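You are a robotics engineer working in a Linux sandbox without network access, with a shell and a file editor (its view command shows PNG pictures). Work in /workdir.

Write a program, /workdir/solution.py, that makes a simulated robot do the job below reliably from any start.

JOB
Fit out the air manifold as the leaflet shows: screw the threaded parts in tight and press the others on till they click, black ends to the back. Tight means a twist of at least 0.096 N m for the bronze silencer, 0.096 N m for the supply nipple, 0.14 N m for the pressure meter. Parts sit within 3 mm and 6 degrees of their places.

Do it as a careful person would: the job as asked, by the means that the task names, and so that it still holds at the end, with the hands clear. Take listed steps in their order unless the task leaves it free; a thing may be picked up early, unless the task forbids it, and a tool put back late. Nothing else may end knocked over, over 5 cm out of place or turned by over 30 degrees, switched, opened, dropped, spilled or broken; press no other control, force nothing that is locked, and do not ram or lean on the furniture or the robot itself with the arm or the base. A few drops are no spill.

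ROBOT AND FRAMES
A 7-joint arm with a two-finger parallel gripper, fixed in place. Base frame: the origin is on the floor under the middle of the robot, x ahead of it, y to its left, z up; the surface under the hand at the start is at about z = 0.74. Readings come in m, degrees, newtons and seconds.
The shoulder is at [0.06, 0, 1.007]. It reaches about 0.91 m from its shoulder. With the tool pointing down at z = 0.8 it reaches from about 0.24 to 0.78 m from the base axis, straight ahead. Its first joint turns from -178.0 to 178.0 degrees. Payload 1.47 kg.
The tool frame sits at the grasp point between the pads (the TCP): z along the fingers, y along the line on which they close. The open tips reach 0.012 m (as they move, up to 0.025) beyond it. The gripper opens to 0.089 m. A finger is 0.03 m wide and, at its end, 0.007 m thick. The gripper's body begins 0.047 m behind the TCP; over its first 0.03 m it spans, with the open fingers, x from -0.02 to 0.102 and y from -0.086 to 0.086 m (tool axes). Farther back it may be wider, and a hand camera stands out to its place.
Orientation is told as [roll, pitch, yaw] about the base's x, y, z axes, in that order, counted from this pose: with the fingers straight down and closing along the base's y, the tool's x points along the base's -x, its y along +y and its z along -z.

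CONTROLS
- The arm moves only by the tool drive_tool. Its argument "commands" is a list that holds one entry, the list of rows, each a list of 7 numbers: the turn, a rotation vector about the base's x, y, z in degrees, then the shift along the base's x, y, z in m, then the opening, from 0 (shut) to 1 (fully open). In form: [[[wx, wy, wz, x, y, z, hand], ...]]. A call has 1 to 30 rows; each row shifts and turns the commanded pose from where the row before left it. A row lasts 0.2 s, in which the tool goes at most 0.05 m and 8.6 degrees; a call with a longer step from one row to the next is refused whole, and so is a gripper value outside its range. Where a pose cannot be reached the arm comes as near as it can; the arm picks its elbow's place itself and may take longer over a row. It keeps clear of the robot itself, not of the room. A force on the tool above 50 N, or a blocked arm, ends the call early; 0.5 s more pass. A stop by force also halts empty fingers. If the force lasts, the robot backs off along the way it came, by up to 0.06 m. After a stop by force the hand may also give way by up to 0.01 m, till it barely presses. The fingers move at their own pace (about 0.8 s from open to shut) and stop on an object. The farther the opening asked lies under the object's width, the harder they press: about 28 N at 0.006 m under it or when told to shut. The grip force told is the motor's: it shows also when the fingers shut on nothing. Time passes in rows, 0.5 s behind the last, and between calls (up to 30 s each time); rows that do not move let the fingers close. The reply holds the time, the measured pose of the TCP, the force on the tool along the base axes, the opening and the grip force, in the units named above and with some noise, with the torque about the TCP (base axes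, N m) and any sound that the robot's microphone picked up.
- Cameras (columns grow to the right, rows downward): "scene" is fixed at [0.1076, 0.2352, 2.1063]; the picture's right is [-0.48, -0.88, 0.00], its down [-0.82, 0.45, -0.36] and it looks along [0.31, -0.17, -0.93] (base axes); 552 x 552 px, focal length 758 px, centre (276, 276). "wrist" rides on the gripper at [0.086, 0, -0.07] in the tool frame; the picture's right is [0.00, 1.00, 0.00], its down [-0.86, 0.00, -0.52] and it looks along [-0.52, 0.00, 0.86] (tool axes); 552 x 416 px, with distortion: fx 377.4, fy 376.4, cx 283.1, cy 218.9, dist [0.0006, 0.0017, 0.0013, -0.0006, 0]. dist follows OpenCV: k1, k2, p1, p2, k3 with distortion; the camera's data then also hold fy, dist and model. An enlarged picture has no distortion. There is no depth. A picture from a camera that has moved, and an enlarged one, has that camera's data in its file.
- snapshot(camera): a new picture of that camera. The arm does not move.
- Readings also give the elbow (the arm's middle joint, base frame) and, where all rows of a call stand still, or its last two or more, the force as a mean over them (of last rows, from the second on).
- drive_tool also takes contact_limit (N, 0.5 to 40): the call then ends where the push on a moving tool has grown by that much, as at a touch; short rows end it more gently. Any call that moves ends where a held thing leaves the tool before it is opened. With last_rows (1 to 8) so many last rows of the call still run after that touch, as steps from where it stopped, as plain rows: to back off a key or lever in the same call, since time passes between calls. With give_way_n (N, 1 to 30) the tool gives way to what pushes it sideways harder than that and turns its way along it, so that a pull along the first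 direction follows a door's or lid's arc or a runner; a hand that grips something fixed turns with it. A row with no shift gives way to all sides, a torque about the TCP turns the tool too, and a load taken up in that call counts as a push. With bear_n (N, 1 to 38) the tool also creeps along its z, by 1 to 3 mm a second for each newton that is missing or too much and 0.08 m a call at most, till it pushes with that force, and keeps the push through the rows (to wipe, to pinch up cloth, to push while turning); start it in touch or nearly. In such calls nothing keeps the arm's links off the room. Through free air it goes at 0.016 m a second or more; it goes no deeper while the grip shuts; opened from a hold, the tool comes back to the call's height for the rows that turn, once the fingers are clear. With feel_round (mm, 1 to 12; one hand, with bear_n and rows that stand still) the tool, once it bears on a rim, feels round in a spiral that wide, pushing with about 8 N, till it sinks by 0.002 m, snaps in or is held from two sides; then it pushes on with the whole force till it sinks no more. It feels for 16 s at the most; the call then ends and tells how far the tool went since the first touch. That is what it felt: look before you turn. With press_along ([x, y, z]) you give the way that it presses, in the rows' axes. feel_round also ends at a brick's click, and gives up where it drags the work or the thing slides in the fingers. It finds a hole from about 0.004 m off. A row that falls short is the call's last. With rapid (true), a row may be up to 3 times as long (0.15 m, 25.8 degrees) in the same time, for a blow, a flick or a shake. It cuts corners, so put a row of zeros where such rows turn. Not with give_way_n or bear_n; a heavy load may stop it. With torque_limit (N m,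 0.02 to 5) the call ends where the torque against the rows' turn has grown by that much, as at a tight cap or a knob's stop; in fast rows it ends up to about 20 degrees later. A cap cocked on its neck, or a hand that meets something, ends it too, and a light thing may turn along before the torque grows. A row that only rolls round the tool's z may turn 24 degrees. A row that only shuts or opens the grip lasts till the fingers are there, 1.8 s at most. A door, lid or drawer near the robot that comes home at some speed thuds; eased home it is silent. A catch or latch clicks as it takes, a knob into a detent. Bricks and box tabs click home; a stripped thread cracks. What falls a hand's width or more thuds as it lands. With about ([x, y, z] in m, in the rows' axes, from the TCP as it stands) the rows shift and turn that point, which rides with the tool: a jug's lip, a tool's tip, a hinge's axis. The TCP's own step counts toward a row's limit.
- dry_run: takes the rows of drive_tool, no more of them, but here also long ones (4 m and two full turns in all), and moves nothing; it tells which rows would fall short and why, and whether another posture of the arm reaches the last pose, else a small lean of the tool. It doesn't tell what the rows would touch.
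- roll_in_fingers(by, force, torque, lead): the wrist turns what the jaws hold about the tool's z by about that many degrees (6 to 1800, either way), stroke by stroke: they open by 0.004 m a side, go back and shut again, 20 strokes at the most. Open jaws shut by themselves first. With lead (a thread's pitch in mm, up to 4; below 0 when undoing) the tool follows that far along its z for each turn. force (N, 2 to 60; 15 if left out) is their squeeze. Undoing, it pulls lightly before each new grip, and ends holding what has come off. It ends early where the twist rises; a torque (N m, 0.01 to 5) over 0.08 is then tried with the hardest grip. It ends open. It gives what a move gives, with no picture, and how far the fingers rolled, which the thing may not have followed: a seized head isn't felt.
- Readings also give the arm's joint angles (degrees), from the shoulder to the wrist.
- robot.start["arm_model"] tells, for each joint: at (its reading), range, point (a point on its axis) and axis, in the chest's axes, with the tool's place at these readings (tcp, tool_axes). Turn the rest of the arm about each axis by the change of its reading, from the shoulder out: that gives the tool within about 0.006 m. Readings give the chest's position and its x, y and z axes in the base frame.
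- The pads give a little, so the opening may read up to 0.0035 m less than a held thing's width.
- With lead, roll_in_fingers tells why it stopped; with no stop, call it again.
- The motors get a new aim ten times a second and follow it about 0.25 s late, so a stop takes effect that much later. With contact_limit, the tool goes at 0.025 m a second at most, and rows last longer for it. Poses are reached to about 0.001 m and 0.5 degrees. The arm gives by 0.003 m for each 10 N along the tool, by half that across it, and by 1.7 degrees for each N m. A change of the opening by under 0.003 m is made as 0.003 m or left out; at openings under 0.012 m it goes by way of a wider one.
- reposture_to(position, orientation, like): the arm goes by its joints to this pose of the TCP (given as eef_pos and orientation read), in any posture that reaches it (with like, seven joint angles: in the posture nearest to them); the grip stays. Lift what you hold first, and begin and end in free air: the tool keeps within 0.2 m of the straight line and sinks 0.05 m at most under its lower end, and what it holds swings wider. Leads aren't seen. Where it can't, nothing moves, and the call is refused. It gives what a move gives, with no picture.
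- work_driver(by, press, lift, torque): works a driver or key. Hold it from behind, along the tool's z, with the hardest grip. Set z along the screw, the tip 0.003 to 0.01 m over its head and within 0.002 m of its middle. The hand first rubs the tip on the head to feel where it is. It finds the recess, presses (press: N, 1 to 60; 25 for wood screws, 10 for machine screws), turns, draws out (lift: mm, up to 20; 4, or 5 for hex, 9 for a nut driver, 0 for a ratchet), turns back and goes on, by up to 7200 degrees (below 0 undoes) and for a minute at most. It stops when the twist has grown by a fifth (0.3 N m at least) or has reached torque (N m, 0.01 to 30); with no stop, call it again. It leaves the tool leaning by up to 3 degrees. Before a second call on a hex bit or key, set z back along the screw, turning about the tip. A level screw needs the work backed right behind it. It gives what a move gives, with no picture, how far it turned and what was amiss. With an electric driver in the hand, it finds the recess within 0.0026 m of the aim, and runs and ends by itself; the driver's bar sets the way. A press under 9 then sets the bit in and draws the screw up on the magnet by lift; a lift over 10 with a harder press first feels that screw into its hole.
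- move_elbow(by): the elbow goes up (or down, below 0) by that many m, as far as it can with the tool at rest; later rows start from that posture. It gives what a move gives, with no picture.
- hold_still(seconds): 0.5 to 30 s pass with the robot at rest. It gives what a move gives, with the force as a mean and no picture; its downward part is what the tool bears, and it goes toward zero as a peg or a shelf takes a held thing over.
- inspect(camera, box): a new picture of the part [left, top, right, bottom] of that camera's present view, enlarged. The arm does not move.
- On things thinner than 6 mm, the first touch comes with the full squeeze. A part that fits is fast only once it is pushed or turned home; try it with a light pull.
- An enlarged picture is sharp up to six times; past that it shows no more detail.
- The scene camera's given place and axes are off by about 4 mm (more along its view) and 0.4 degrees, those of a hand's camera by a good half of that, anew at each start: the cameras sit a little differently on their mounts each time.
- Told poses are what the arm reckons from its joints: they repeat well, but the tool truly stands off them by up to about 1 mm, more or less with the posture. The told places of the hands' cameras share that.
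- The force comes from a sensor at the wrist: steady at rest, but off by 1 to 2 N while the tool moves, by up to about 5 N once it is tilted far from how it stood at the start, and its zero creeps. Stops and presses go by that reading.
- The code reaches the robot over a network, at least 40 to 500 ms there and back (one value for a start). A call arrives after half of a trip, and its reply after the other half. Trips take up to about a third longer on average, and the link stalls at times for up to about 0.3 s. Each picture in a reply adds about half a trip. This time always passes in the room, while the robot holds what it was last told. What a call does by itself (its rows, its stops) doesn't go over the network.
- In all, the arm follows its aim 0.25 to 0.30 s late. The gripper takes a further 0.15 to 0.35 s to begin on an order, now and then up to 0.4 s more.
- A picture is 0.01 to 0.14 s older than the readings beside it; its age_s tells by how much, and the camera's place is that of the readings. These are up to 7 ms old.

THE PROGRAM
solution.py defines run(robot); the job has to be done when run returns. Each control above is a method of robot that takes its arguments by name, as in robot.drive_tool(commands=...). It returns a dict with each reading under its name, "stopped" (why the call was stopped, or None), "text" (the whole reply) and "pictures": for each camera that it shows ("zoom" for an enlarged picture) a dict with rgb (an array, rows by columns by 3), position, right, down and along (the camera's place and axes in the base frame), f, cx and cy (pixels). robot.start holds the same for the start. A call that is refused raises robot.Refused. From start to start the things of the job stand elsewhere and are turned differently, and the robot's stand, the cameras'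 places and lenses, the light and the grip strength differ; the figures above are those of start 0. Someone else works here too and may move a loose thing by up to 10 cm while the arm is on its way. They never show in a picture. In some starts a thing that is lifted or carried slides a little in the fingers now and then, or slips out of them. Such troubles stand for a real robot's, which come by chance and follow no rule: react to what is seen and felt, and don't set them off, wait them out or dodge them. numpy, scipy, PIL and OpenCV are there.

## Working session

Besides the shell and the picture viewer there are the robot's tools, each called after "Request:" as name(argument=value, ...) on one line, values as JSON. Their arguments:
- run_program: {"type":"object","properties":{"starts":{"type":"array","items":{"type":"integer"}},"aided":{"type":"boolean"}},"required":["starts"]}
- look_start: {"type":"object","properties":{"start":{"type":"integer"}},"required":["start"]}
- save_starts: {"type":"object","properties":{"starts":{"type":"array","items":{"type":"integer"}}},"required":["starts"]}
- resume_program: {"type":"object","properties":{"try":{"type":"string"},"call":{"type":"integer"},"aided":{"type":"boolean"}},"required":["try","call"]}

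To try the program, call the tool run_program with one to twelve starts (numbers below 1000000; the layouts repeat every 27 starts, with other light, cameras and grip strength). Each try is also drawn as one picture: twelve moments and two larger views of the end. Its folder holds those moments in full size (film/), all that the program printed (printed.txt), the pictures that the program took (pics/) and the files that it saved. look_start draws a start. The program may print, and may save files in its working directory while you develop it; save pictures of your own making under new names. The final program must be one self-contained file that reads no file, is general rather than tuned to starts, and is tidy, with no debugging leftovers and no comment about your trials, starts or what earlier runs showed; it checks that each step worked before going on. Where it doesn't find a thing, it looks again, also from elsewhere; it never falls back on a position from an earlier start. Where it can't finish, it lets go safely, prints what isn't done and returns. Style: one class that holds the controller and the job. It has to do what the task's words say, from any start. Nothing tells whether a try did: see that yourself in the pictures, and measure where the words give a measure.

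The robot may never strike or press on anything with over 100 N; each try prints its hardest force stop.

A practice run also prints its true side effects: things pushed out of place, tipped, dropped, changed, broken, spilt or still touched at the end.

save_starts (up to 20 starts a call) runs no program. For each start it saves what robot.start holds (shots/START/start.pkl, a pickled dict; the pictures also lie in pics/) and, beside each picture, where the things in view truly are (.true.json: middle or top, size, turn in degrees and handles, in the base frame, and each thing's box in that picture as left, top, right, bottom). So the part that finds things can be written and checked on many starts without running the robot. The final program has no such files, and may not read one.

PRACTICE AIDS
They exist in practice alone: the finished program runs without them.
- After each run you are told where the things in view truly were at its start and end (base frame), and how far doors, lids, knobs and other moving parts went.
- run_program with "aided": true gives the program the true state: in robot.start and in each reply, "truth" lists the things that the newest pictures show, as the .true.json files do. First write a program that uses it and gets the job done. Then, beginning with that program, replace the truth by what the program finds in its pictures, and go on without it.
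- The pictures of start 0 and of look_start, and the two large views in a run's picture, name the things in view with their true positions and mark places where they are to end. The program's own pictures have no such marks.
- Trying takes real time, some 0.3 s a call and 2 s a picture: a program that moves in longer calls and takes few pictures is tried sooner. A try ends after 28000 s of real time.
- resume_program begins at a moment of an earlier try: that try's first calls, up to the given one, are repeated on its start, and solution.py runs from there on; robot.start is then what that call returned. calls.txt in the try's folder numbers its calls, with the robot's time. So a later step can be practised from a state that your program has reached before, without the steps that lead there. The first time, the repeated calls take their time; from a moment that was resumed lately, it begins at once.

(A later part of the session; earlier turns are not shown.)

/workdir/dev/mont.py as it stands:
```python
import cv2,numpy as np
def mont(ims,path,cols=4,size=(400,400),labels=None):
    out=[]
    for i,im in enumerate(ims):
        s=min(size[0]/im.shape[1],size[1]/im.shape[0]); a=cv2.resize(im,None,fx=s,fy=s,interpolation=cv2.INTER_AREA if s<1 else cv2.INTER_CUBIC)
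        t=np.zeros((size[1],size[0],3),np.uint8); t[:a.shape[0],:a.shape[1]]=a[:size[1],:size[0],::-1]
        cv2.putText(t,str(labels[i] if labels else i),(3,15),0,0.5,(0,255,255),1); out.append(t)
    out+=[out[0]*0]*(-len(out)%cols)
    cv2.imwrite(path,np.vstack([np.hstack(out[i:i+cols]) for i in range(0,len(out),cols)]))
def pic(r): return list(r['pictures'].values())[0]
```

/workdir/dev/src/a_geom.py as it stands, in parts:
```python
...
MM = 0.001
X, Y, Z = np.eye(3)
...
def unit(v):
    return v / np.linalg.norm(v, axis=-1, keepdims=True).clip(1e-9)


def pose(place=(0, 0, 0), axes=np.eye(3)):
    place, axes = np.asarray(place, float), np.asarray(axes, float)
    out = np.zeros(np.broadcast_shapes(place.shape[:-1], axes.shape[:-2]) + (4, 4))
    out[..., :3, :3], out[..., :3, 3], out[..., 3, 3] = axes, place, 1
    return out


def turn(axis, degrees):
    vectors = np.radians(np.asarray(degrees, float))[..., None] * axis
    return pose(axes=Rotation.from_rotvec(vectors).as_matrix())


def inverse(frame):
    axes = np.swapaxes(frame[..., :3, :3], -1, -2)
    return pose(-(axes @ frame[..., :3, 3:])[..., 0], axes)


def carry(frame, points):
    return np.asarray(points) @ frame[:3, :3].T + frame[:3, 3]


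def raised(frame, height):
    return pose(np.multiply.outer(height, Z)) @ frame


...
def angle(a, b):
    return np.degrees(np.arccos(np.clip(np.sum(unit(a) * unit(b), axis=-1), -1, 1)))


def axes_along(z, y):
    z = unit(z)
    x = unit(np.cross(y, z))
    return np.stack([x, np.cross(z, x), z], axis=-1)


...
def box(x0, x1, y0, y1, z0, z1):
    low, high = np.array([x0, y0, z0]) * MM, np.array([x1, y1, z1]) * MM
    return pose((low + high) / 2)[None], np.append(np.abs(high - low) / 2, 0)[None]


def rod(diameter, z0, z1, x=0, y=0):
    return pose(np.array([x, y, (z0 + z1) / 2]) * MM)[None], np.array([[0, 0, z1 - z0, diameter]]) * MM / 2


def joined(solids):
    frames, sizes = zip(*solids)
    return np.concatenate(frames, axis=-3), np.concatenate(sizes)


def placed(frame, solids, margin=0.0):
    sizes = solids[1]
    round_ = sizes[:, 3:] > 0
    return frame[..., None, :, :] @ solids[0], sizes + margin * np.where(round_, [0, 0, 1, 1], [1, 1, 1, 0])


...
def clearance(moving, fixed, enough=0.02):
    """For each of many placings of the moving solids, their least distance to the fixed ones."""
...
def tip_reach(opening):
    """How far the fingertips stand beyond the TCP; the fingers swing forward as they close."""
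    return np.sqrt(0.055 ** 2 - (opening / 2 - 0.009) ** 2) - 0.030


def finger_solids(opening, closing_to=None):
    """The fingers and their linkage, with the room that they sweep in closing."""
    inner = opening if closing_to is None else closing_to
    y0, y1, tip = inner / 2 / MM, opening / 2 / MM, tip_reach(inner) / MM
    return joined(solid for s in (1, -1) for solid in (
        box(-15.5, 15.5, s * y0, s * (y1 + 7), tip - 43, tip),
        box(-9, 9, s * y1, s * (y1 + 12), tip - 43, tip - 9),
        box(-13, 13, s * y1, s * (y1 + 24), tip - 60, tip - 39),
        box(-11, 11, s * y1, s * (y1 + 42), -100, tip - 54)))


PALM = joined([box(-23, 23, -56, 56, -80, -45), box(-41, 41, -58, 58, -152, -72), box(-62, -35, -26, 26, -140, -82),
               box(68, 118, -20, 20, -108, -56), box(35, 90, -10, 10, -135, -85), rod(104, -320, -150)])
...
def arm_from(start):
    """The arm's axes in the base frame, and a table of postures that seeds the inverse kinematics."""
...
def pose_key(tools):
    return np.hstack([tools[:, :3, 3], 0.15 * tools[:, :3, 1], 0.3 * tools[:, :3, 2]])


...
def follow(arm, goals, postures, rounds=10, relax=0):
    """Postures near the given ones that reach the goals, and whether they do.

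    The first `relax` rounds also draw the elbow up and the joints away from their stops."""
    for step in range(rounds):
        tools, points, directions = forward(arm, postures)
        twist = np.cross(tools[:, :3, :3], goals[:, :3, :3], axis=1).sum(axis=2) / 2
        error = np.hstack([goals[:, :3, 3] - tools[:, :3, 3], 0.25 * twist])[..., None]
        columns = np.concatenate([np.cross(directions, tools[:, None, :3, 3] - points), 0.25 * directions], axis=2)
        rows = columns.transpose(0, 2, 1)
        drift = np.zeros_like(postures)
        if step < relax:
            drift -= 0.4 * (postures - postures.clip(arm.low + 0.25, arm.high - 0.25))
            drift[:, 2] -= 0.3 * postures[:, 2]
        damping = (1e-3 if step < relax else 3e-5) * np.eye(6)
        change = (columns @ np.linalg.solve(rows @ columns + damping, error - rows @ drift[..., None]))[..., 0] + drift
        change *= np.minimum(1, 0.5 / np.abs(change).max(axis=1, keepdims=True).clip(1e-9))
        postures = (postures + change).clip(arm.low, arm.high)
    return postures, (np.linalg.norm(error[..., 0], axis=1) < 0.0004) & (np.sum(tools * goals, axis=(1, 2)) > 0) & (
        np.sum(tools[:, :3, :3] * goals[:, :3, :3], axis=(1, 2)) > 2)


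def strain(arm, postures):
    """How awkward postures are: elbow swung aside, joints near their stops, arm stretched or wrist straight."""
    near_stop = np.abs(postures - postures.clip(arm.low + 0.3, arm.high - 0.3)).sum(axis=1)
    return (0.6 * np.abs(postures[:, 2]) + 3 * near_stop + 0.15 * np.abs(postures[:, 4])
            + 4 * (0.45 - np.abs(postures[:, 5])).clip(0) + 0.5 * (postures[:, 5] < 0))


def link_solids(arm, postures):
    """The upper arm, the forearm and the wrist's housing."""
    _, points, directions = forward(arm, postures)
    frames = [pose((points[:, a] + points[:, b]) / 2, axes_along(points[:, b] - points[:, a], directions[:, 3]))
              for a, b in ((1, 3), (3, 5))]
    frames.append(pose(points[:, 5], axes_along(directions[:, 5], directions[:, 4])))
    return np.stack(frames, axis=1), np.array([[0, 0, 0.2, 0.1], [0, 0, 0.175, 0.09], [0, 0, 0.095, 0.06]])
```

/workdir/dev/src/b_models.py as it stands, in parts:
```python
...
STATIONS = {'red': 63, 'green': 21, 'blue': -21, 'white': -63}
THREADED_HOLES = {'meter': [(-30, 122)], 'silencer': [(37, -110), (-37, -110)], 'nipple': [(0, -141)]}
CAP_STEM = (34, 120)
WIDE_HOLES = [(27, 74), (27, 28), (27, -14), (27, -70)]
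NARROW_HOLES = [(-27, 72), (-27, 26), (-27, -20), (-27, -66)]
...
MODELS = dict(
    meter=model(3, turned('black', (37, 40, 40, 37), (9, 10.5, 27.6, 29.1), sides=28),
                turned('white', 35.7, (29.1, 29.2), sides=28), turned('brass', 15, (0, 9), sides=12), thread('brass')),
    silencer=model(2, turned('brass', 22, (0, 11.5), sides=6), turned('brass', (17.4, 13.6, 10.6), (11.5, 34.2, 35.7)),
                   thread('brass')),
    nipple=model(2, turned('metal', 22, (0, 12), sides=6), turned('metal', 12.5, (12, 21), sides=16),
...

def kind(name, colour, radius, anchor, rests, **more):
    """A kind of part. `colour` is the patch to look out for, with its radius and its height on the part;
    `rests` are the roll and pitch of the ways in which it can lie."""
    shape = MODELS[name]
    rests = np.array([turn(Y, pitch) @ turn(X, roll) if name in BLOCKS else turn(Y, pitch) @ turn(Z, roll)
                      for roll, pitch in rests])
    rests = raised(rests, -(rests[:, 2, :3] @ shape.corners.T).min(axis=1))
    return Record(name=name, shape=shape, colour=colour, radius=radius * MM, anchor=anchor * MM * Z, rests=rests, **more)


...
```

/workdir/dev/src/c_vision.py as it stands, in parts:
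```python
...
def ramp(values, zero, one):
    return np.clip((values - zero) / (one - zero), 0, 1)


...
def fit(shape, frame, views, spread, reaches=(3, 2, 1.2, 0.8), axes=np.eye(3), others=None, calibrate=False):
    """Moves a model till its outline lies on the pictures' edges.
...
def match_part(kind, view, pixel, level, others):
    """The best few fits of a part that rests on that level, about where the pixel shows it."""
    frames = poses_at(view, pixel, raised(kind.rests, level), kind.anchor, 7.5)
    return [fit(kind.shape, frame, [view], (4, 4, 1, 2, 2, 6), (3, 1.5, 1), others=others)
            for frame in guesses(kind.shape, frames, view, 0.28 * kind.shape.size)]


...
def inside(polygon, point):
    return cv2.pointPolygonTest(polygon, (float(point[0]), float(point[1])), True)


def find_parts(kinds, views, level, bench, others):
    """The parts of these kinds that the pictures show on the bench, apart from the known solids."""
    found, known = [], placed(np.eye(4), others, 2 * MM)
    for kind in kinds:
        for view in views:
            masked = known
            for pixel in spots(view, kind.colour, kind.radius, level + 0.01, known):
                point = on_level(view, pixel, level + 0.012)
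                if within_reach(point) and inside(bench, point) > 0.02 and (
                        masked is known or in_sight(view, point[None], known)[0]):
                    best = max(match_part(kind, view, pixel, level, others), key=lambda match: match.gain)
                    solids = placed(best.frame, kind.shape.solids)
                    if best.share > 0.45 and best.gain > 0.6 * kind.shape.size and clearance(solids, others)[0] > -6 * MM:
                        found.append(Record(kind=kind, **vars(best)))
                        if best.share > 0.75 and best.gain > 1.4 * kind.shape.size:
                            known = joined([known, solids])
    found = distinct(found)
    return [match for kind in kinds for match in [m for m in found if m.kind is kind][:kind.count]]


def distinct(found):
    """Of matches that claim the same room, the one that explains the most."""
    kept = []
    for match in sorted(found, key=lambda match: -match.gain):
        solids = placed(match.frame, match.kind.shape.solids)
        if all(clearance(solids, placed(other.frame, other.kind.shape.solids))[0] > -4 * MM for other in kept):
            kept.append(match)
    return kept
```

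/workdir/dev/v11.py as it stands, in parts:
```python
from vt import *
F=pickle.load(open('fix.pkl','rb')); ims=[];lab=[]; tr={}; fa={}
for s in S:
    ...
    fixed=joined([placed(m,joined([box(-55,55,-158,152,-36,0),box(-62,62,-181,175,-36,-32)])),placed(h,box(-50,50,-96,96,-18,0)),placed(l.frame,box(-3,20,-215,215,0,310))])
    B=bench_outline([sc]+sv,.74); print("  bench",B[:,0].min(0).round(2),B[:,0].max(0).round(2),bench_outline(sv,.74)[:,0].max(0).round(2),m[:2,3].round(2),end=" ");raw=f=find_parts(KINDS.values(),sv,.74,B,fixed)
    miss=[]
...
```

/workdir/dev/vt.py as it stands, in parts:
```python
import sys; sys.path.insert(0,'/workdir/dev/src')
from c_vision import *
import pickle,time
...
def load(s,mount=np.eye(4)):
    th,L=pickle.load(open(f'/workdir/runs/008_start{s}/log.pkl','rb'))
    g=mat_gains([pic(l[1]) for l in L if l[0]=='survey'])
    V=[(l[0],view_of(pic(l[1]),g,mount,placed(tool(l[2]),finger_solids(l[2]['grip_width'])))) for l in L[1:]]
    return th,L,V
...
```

View /workdir/tmp/a.png

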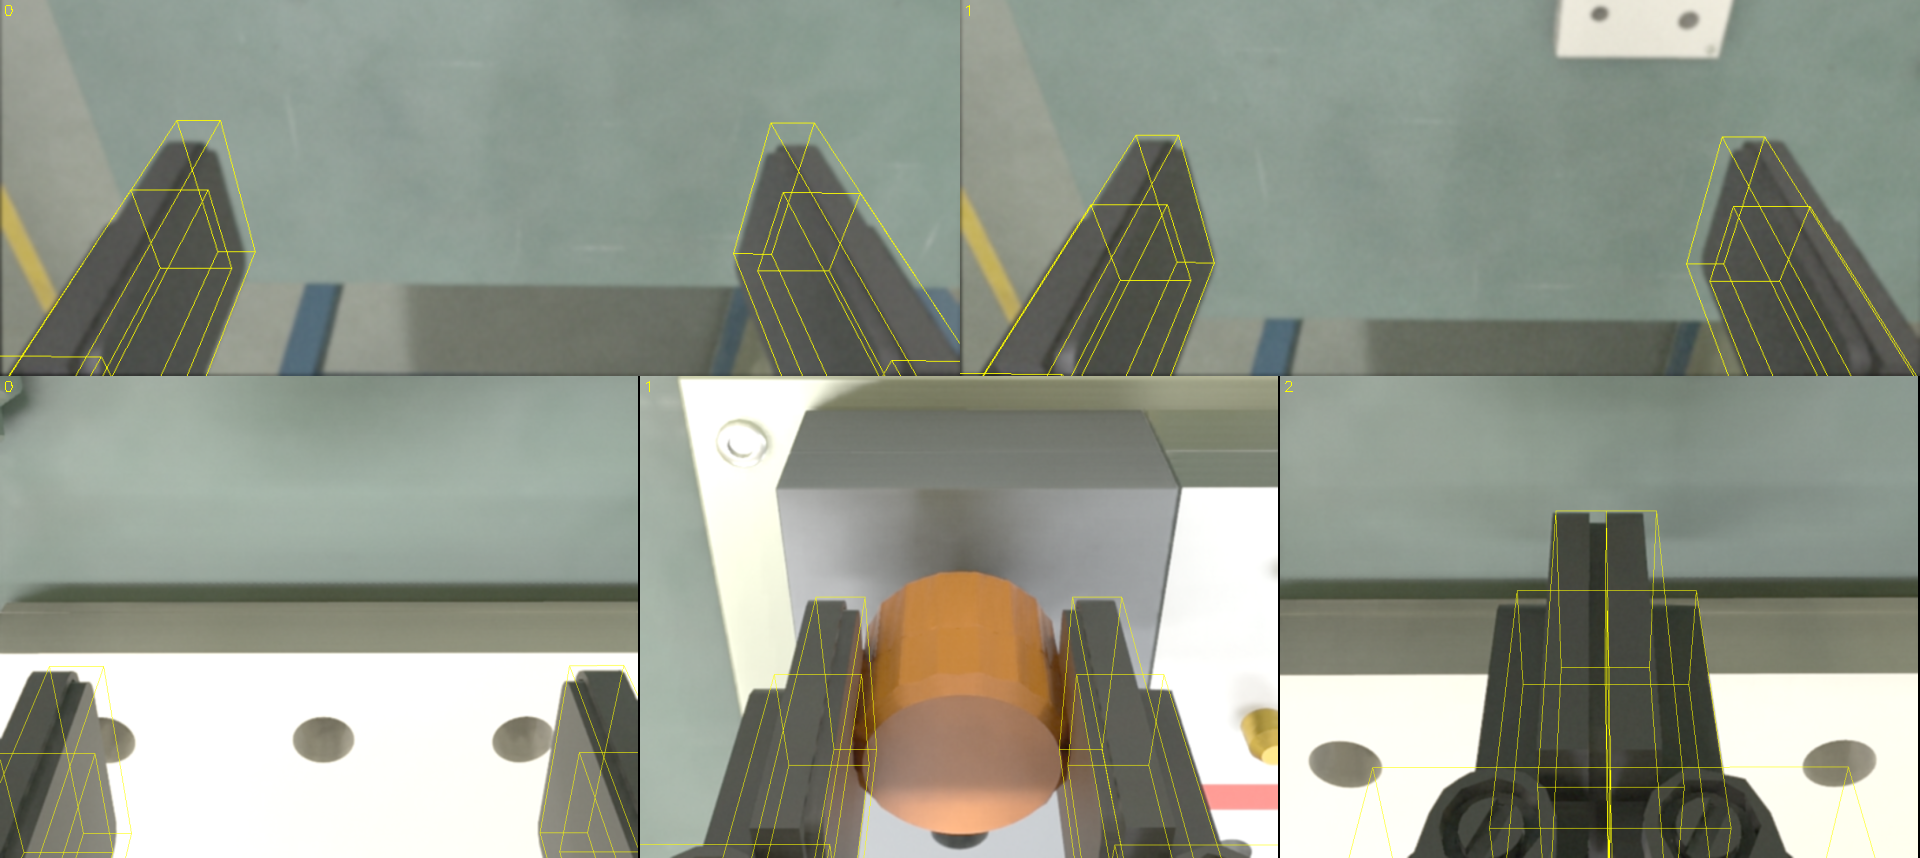

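```bash
cd /workdir/dev; python - <<'E'
p='src/a_geom.py'; s=open(p).read()
s=s.replace("s * (y1 + 12), tip - 43, tip - 9)","s * (y1 + 14.5), tip - 43, tip - 9.5)")
s=s.replace("""    return postures, (np.linalg.norm(error[..., 0], axis=1) < 0.0004) & (np.sum(tools * goals, axis=(1, 2)) > 0) & (
        np.sum(tools[:, :3, :3] * goals[:, :3, :3], axis=(1, 2)) > 2)
""","""    facing = np.sum(tools[:, :3, :3] * goals[:, :3, :3], axis=(1, 2)) > 2
    return postures, facing & (np.linalg.norm(error[..., 0], axis=1) < 0.0004)
""")
open(p,'w').write(s)
p='src/c_vision.py'; s=open(p).read()
s=s.replace("0.28 * kind.shape.size","0.4 * kind.shape.size")
s=s.replace("best.share > 0.45 and best.gain > 0.6 * kind.shape.size and","best.gain > 0.3 * kind.shape.size and")
s=s.replace("""    found = distinct(found)
    return [match for kind in kinds for match in [m for m in found if m.kind is kind][:kind.count]]
""","""    return found
""")
a=s.index('def distinct(')
s=s[:a]+'''def distinct(found, wanted):
    """The matches that explain the most, no two in the same room and no more of a kind than are wanted."""
    kept, wanted = [], list(wanted)
    for match in sorted(found, key=lambda match: -match.gain):
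        solids = placed(match.frame, match.kind.shape.solids)
        if match.kind.name in wanted and all(
                clearance(solids, placed(other.frame, other.kind.shape.solids))[0] > -4 * MM for other in kept):
            kept.append(match)
            wanted.remove(match.kind.name)
    return kept
'''
open(p,'w').write(s)
p='src/b_models.py'; s=open(p).read()
a=s.index('def kind(')
s=s[:a]+'''# ---------------------------------------------------------------- how the parts lie, are held and are fitted

def grip(axis, width, *spans):
    """A way to close the fingers on a part: along that axis, or across a round one, with points for the pads to cover."""
    lines = [np.linspace(low, high, 1 if low == high else 5 if axis is not None else 8) for low, high in spans]
    points = np.array(np.meshgrid(*lines)).reshape(3, -1).T * MM
    return Record(axis=axis, width=width * MM, points=points, centre=points.mean(axis=0))


def kind(name, patch, rests, grips, stem=0, torque=None):
    """A kind of part. `patch` is the colour to look out for, with its radius and its height on the part."""
    shape, (colour, radius, height) = MODELS[name], patch
    rests = raised(np.array(rests), -(np.array(rests)[:, 2, :3] @ shape.corners.T).min(axis=1))
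    return Record(name=name, shape=shape, colour=colour, radius=radius * MM, anchor=height * MM * Z, rests=rests,
                  grips=grips, round=grips[0].axis is None, stem=stem * MM, torque=torque)


def round_kind(name, patch, tilts, diameter, band, top, stem=0, torque=None):
    middle = (top - stem) / 2
    grips = [grip(None, diameter, (0, 0), (0, 0), band), grip(Z, top + stem, (-3, 3), (-3, 3), (middle, middle))]
    return kind(name, patch, [turn(Y, tilt) @ turn(Z, 30) for tilt in tilts], grips, stem, torque)


def block_kind(name, patch, height, more_rests=()):
    rests = [turn(X, roll) for roll in (0, 90, -90, 180)] + [turn(Y, 90), turn(Y, -90), *more_rests]
    return kind(name, patch, rests, [grip(Y, 24, (-14, 14), (0, 0), (3, height - 3)),
                                     grip(X, 62, (0, 0), (-9, 9), (3, height - 3))])


KINDS = {part.name: part for part in (
    *[block_kind(colour, (colour, 9, 16), 30, [turn(Y, -25) @ turn(X, 180)]) for colour in ('red', 'green', 'blue')],
    round_kind('cap', ('orange', 9, 12), (0, 90, 180), 30, (2, 22), 24),
    round_kind('silencer', ('brass', 6, 13), (97, 180), 22, (0.5, 11.5), 36, stem=9, torque=0.096),
    round_kind('stopper', ('yellow', 5, 7), (90, 180), 16, (1, 17), 18, stem=10),
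    round_kind('fitting', ('blue', 2.2, 18), (90, 180), 16, (1, 16), 21, stem=10),
    round_kind('meter', ('grey', 11, 19), (0, 53, 90, 180), 40, (10, 28), 29, stem=9, torque=0.14),
    block_kind('blank', ('white', 8, 9), 18),
    round_kind('nipple', ('grey', 4, 9), (90, 180), 22, (0.5, 11.5), 35, stem=9, torque=0.096))}

STEPS = [(name, *place) for name, places in THREADED_HOLES.items() for place in places] + [('cap', *CAP_STEM)] + [
    ('blank' if colour == 'white' else colour, 20, y) for colour, y in STATIONS.items()] + [
    ('stopper' if colour == 'white' else 'fitting', -38, y) for colour, y in STATIONS.items()]

MANIFOLD_SOLIDS = joined([box(-55, 55, -158, 152, -36, 0), box(-62, 62, -181, 175, -36, -32), rod(10, 0, 12, *CAP_STEM),
                          *[rod(10, -32, -29, x, y) for x in (-52, 52) for y in (-171, 165)],
                          box(-3, 41, -68, 68, 0, 7)])
HOLDER_SOLIDS = box(-50, 50, -96, 96, -18, 0)
LEAFLET_LEAN = turn(Y, 29)
LEAFLET_SOLIDS = joined([placed(LEAFLET_LEAN, box(-2, 20, -212, 212, 0, 307)), box(70, 200, -212, 212, 0, 110),
                         box(130, 170, -212, 212, 0, 220)])
'''
open(p,'w').write(s)
E
cat > src/d_plan.py <<'E'
from c_vision import *
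#---


# ---------------------------------------------------------------- choosing grasps and places

LEANS = np.array([0, 12, -12, 25, -25, 35, -35, 45, -45, 53, -53, 59, -59, 64, -64])
HOVER = 0.04
TIP_GAP = 1.3 * MM


def reach(arm, goals, near, seeds=3):
    """For each goal the easiest posture that reaches it, and how awkward that is; infinite where there is none."""
    index = arm.tree.query(pose_key(goals), seeds)[1]
    postures, reached = follow(arm, np.repeat(goals, seeds, axis=0), arm.postures[index.ravel()], 14, 8)
    costs = np.where(reached, strain(arm, postures) + 0.08 * np.abs(postures - near).sum(axis=1), np.inf)
    best = costs.reshape(-1, seeds).argmin(axis=1) + seeds * np.arange(len(goals))
    return postures[best], costs[best]


def hand_room(tools, opening, closed, level, obstacles):
    """The room that the hand leaves to the obstacles; the palm must also stay well off the bench."""
    bench = box(0, 2000, -2000, 2000, 0, level / MM)
    palm = clearance(placed(tools, PALM), joined([obstacles, bench])) - 4 * MM
    return np.minimum(palm, clearance(placed(tools, finger_solids(opening, closed)), obstacles, 0.006))


def arm_room(arm, postures, level, obstacles):
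    return clearance(link_solids(arm, postures), joined([obstacles, box(250, 2000, -2000, 2000, 0, level / MM)]))


def hand_axes(grip, frame):
    """The ways to turn the hand so that it closes on a part by this grip and comes from above, more or less."""
    if grip.axis is None:
        lying = abs(frame[2, 2]) < 0.97
        first = unit(np.cross(frame[:3, 2], Z if lying else X))
        closings = turn(frame[:3, 2], np.arange(0, 360, 180 if lying else 15))[:, :3, :3] @ first
    else:
        closings = np.outer([1, -1], frame[:3, :3] @ grip.axis)
    closings = closings[np.abs(closings[:, 2]) < 0.65]
    down = axes_along(closings * closings[:, 2:] - Z, closings)
    return (down[:, None] @ turn(Y, LEANS)[:, :3, :3]).reshape(-1, 3, 3)


def tops_for(kind, purpose):
    """The directions in a part that may point up once it is put down for that purpose."""
    if purpose != 'lay':
        return Z[None]
    if not kind.round:
        return np.array([Y, -Y])
    return turn(Z, np.arange(0, 360, 5))[:, :3, :3] @ turn(Y, -97 if kind.name == 'silencer' else -90)[:3, 2]


def top_in_hand(kind, purpose, axes):
    """For hands turned so on the part, the part's direction that ends on top, and whether the hand can do that."""
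    tops = tops_for(kind, purpose)
    steep = -axes[:, :, 2] @ tops.T
    top = tops[(steep - 3 * np.abs(axes[:, :, 1] @ tops.T)).argmax(axis=1)]
    steep, level = -np.sum(axes[:, :, 2] * top, axis=1), np.abs(np.sum(axes[:, :, 1] * top, axis=1))
    return top, (steep > (0.997 if purpose == 'fit' else 0.38)) & (level < 0.2)


def grasp_places(kind, grip, frame, axes, purpose, floor):
    """Where the fingers may sit for each turn of the hand: the TCP, a cost and the turn's number.

    The pads should cover much of the grip, and the fingertips must clear the ground both here and at the goal."""
    local = frame[:3, :3].T @ axes
    top = top_in_hand(kind, purpose, local)[0]
    sideways = np.arange(-14, 15, 2) if purpose != 'fit' else np.array([0] if kind.round else [0, -3, 3])
    aside, bite = (values[None] * MM for values in np.meshgrid(sideways, np.arange(-6, 22, 0.5), indexing='ij'))
    across, along = (((grip.points - grip.centre) @ local[..., None, k])[:, None, None, :, 0] for k in (0, 2))
    depth = np.minimum(14 * MM - np.abs(across - aside[..., None]), 15 * MM - np.abs(bite[..., None] - along - 16 * MM))
    cover = ramp(depth, 0, 2 * MM).mean(axis=-1)

    def lowest_tip(up):
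        x, y, z = (up[:, None] @ local)[:, 0].T[..., None, None]
        return (up @ grip.centre)[:, None, None] + aside * x + bite * z - 15 * MM * abs(x) - (grip.width / 2 + 0.01) * abs(y)

    here = frame[2, 3] + lowest_tip(np.tile(frame[2, :3], (len(axes), 1))) - floor
    there = lowest_tip(top) - ((top @ kind.shape.corners.T).min(axis=1)[:, None, None] if purpose == 'lay' else 0)
    least = 2.5 * MM if purpose == 'fit' else -3.5 * MM if purpose == 'stand' and kind.stem else TIP_GAP
    costs = (6 * (0.8 - cover).clip(0) + 150 * (TIP_GAP - there).clip(0) + 100 * (3 * MM - here).clip(0)
             + np.abs(aside) * (150 if purpose == 'fit' else 20) + 10 * np.abs(bite - 8 * MM))
    costs[(cover < 0.27) | (there < least)] = np.inf
    options = []
    for step in (0, 4 * MM, 8 * MM):
        allowed = np.where(here > TIP_GAP + step, costs, np.inf)
        turn_, column = np.nonzero(np.isfinite(allowed.min(axis=2)))
        options.append(np.stack([turn_, column, allowed.argmin(axis=2)[turn_, column]], axis=1))
    turn_, column, row = np.unique(np.concatenate(options), axis=0).T
    places = (carry(frame, grip.centre) + axes[turn_, :, 0] * aside[0, column, row, None]
              + axes[turn_, :, 2] * (bite[0, column, row, None] - tip_reach(grip.width)))
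    return places, costs[turn_, column, row], turn_


def grasps(arm, near, kind, frame, purpose, floor, level, obstacles):
    """The ways to take a part for a purpose ('fit', 'stand' or 'lay'), the best first."""
    found = []
    for grip in kind.grips:
        axes = hand_axes(grip, frame)
        axes = axes[top_in_hand(kind, purpose, frame[:3, :3].T @ axes)[1]]
        if not len(axes):
            continue
        tools = pose(carry(frame, grip.centre) - 0.017 * axes[:, :, 2], axes)
        postures, awkward = reach(arm, raised(tools, HOVER), near)
        fine = np.isfinite(awkward) & follow(arm, tools, postures, 4)[1] & (arm_room(arm, postures, level + HOVER, obstacles) > 0)
        if not fine.any():
            continue
        places, costs, number = grasp_places(kind, grip, frame, axes[fine], purpose, floor)
        costs += awkward[fine][number] + 1.5 * (kind.round and grip.axis is not None)
        order = np.argsort(costs)[:700]
        tools, costs, number = pose(places[order], axes[fine][number[order]]), costs[order], number[order]
        for slack in (12 * MM, 6 * MM):
            room = hand_room(tools, grip.width + slack, grip.width, level, obstacles)
            free = (room > 1.2 * MM) & (clearance(placed(tools, PALM), placed(frame, kind.shape.solids)) > 5 * MM)
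            total = costs + 200 * (4 * MM - room).clip(0) + 60 * (12 * MM - slack)
            for k in (min(np.flatnonzero(free & (number == n)), key=total.__getitem__) for n in set(number[free])):
                found.append(Record(hand=inverse(frame) @ tools[k], width=grip.width, opening=grip.width + slack,
                                    posture=postures[fine][number[k]], cost=total[k]))
    return sorted(found, key=lambda grasp: grasp.cost)


def goals_at(kind, purpose, hand, sites):
    """The poses in which a part, held so, could be left at the sites, and the sites' numbers."""
    top, possible = top_in_hand(kind, purpose, hand[None, :3, :3])
    rest = np.eye(4)
    if purpose == 'lay':
        rest = inverse(pose(axes=axes_along(top[0], np.cross(top[0], Z))))
        rest = pose(-np.append(carry(rest, kind.shape.middle)[:2], carry(rest, kind.shape.corners)[:, 2].min())) @ rest
    yaws = [0] if purpose == 'fit' and not kind.round else np.arange(0, 360, 15 if len(sites) < 5 else 30)
    goals = (sites[:, None] @ turn(Z, yaws) @ rest).reshape(-1, 4, 4)
    return goals, np.repeat(np.arange(len(sites)), len(yaws))


def placings(arm, near, kind, purpose, hand, width, sites, level, obstacles):
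    """The ways to put down a part that is held so at one of the sites, the best first."""
    goals, site = goals_at(kind, purpose, hand, sites)
    tools = goals @ hand
    tip = tip_reach(width)
    corners = np.array([[x, y, tip, 1] for x in (-0.0155, 0.0155) for y in (-width / 2 - 0.01, width / 2 + 0.01)])
    early = (sites[site, 2, 3] + 1.3 * MM - (tools[:, 2] @ corners.T).min(axis=1)).clip(0)
    room = hand_room(raised(tools, early + (3 * MM if purpose != 'fit' else 0)), width + 6 * MM, None, level, obstacles)
    free = np.flatnonzero(room > 1.0 * MM)
    if not len(free):
        return []
    postures, costs = reach(arm, raised(tools[free], 0.025), near, 2)
    costs[~follow(arm, tools[free], postures, 4)[1] | (arm_room(arm, postures, level + 0.025, obstacles) < 0)] = np.inf
    costs += 150 * (4 * MM - room[free]).clip(0) + 0.05 * site[free]
    if purpose == 'lay':
        costs += 0.03 * (angle(-goals[free, :3, 2], goals[free, :3, 3] * [1, 1, 0]) - 30).clip(0)
    return [Record(frame=goals[free[k]], site=site[free[k]], posture=postures[k], cost=costs[k], early=early[free[k]])
            for k in np.argsort(costs) if np.isfinite(costs[k])]


def free_spots(level, bench, obstacles, near):
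    """Places on the bench within easy reach and with room all round, the handiest first."""
    grid = np.array([[x, y, level] for x in np.arange(0.36, 0.66, 0.04) for y in np.arange(-0.52, 0.53, 0.04)])
    grid = grid[[0.42 < np.hypot(x, y) < 0.66 and inside(bench, (x, y)) > 0.14 for x, y, _ in grid]]
    frames = pose(grid)
    room = clearance(placed(frames, rod(2, 0, 60)), obstacles, 0.11)
    inward = pose(grid - 0.13 * unit(grid * [1, 1, 0]))
    costs = (30 * (0.11 - room) + 8 * (0.08 - clearance(placed(inward, rod(2, 0, 60)), obstacles, 0.08))
             + np.linalg.norm(grid - near, axis=1) + 3 * np.abs(np.hypot(grid[:, 0], grid[:, 1]) - 0.52))
    chosen = []
    for k in np.argsort(costs):
        if room[k] > 0.045 and all(np.linalg.norm(grid[k] - grid[other]) > 0.07 for other in chosen):
            chosen.append(k)
    return frames[chosen[:6]]
E
sed -i 's/^from c_vision import/from d_plan import/; s/finger_solids(l\[2\]\[.grip_width.\]))/finger_solids(l[2]["grip_width"]),2.5*MM)/' vt.py
sed -i 's/raw=f=find_parts(KINDS.values(),sv,.74,B,fixed)/raw=find_parts(KINDS.values(),sv,.74,B,fixed); f=distinct(raw,[x[0] for x in STEPS]); OUT[s]=(m,h,l.frame,B,[(x.kind.name,x.frame) for x in f])/; s/print("  bench".*end=" ");//; s/^F=pickle/OUT={}; F=pickle/' v11.py; echo "pickle.dump(OUT,open('worlds.pkl','wb'))" >> v11.py; python v11.py | cut -c1-300 | head -12
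```

```text
1 0.3 4.5s L 0.67 38 miss [] false []
3 0.2 4.7s L 0.60 34 miss [('tilt', 'hose fitting', 90, 180)] false []
5 0.2 4.4s L 0.62 30 miss [] false []
8 0.2 3.3s L 0.71 25 miss [('hose fitting', 0)] false []
9 0.2 3.9s L 0.86 31 miss [('tilt', 'bronze silencer', 77, 96)] false []
10 0.2 3.4s L 0.64 23 miss [] false []
11 0.2 3.1s L 0.89 24 miss [] false []
14 0.2 4.8s L 0.73 25 miss [] false []
17 0.2 3.2s L 0.87 27 miss [] false []
23 0.2 2.6s L 0.65 19 miss [('supply nipple', 90)] false ['nipple 0.89 0.69 [ 0.45 -0.09]']
24 0.2 6.7s L 0.69 34 miss [] false []
26 0.2 3.0s L 0.70 26 miss [] false []
```

```bash
cd /workdir/dev; python - <<'E'
p='src/c_vision.py'; s=open(p).read()
s=s.replace("""                        found.append(Record(kind=kind, **vars(best)))
""","""                        overall = fit(kind.shape, best.frame, views, (2, 2, 1, 1, 1, 3), (2, 1.5), others=others)
                        found.append(Record(kind=kind, frame=best.frame, gain=best.gain + overall.gain))
""")
open(p,'w').write(s)
E
python v11.py | cut -c1-300 | head -12 | grep -v "miss \[\] false \[\]"
cat > p1.py <<'E'
from vt import *
W=pickle.load(open('worlds.pkl','rb'))
for s in (S if len(sys.argv)<2 else eval(sys.argv[1])):
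    st=pickle.load(open(f'/workdir/shots/{s}/start.pkl','rb')); arm=arm_from(st); q=np.radians(st['joint angles'])
    m,h,l,B,parts=W[s]; level=.74; parts=list(parts)
    fixed=joined([placed(m,MANIFOLD_SOLIDS),placed(h,HOLDER_SOLIDS),placed(l@inverse(LEAFLET_LEAN),LEAFLET_SOLIDS,6*MM),rod(190,500,1100,60,0)])
    done=[]; line=[]; t0=time.time()
    for name,x,y in STEPS:
        c=[i for i,p in enumerate(parts) if p[0]==name]
        if not c: continue
        k=KINDS[name]; frame=parts.pop(c[0])[1]; seat=m@pose([x*MM,y*MM,0])
        frame=raised(frame,level-carry(frame,k.shape.corners)[:,2].min())
        ob=joined([fixed]+[placed(f,KINDS[n].shape.solids,1.5*MM) for n,f in parts]+done); floor=level; txt=name+':'
        for move in range(5):
            got=None
            for purpose in('fit','stand','lay'):
                gs=grasps(arm,q,k,frame,purpose,floor,level,ob)
                if not gs: continue
                sites=seat[None] if purpose=='fit' else h@pose([[a*MM,b*MM,0] for a,b in (WIDE_HOLES if k.torque else NARROW_HOLES)]) if purpose=='stand' and k.stem else free_spots(level,B,ob,frame[:3,3])
                for g in gs[:6]:
                    ps=placings(arm,g.posture,k,purpose,g.hand,g.width,sites,level,ob)
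                    if ps: got=(purpose,g,ps[0],sites[ps[0].site]); break
                if got: break
            if not got: txt+='FAIL'; break
            purpose,g,p,site=got
            txt+=f'{purpose[0]}{g.width/MM:.0f}/{angle(g.hand[:3,2],-Z):.0f}({g.cost:.1f},{p.cost:.1f})'
            frame=p.frame; floor=site[2,3]; q=p.posture
            if purpose=='fit': break
        done.append(placed(seat,k.shape.solids)); line.append(txt)
    print(s,f'{time.time()-t0:.0f}s',' '.join(line))
E
python p1.py "(1,3,5)"
```

```text
1 1s meter:FAIL silencer:FAIL silencer:FAIL nipple:FAIL cap:FAIL red:FAIL green:FAIL blue:FAIL blank:FAIL fitting:FAIL fitting:FAIL fitting:FAIL stopper:FAIL
3 1s meter:FAIL silencer:FAIL silencer:FAIL nipple:FAIL cap:FAIL red:FAIL green:FAIL blue:FAIL blank:FAIL fitting:FAIL fitting:FAIL fitting:FAIL stopper:FAIL
5 1s meter:FAIL silencer:FAIL silencer:FAIL nipple:FAIL cap:FAIL red:FAIL green:FAIL blue:FAIL blank:FAIL fitting:FAIL fitting:FAIL fitting:FAIL stopper:FAILTraceback (most recent call last):
  File "/workdir/dev/v11.py", line 14, in <module>
    c[0].ok=1; tr.setdefault(c[0].kind.name,[]).append((c[0].share,c[0].gain/c[0].kind.shape.size))
                                                        ^^^^^^^^^^
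AttributeError: 'types.SimpleNamespace' object has no attribute 'share'
```

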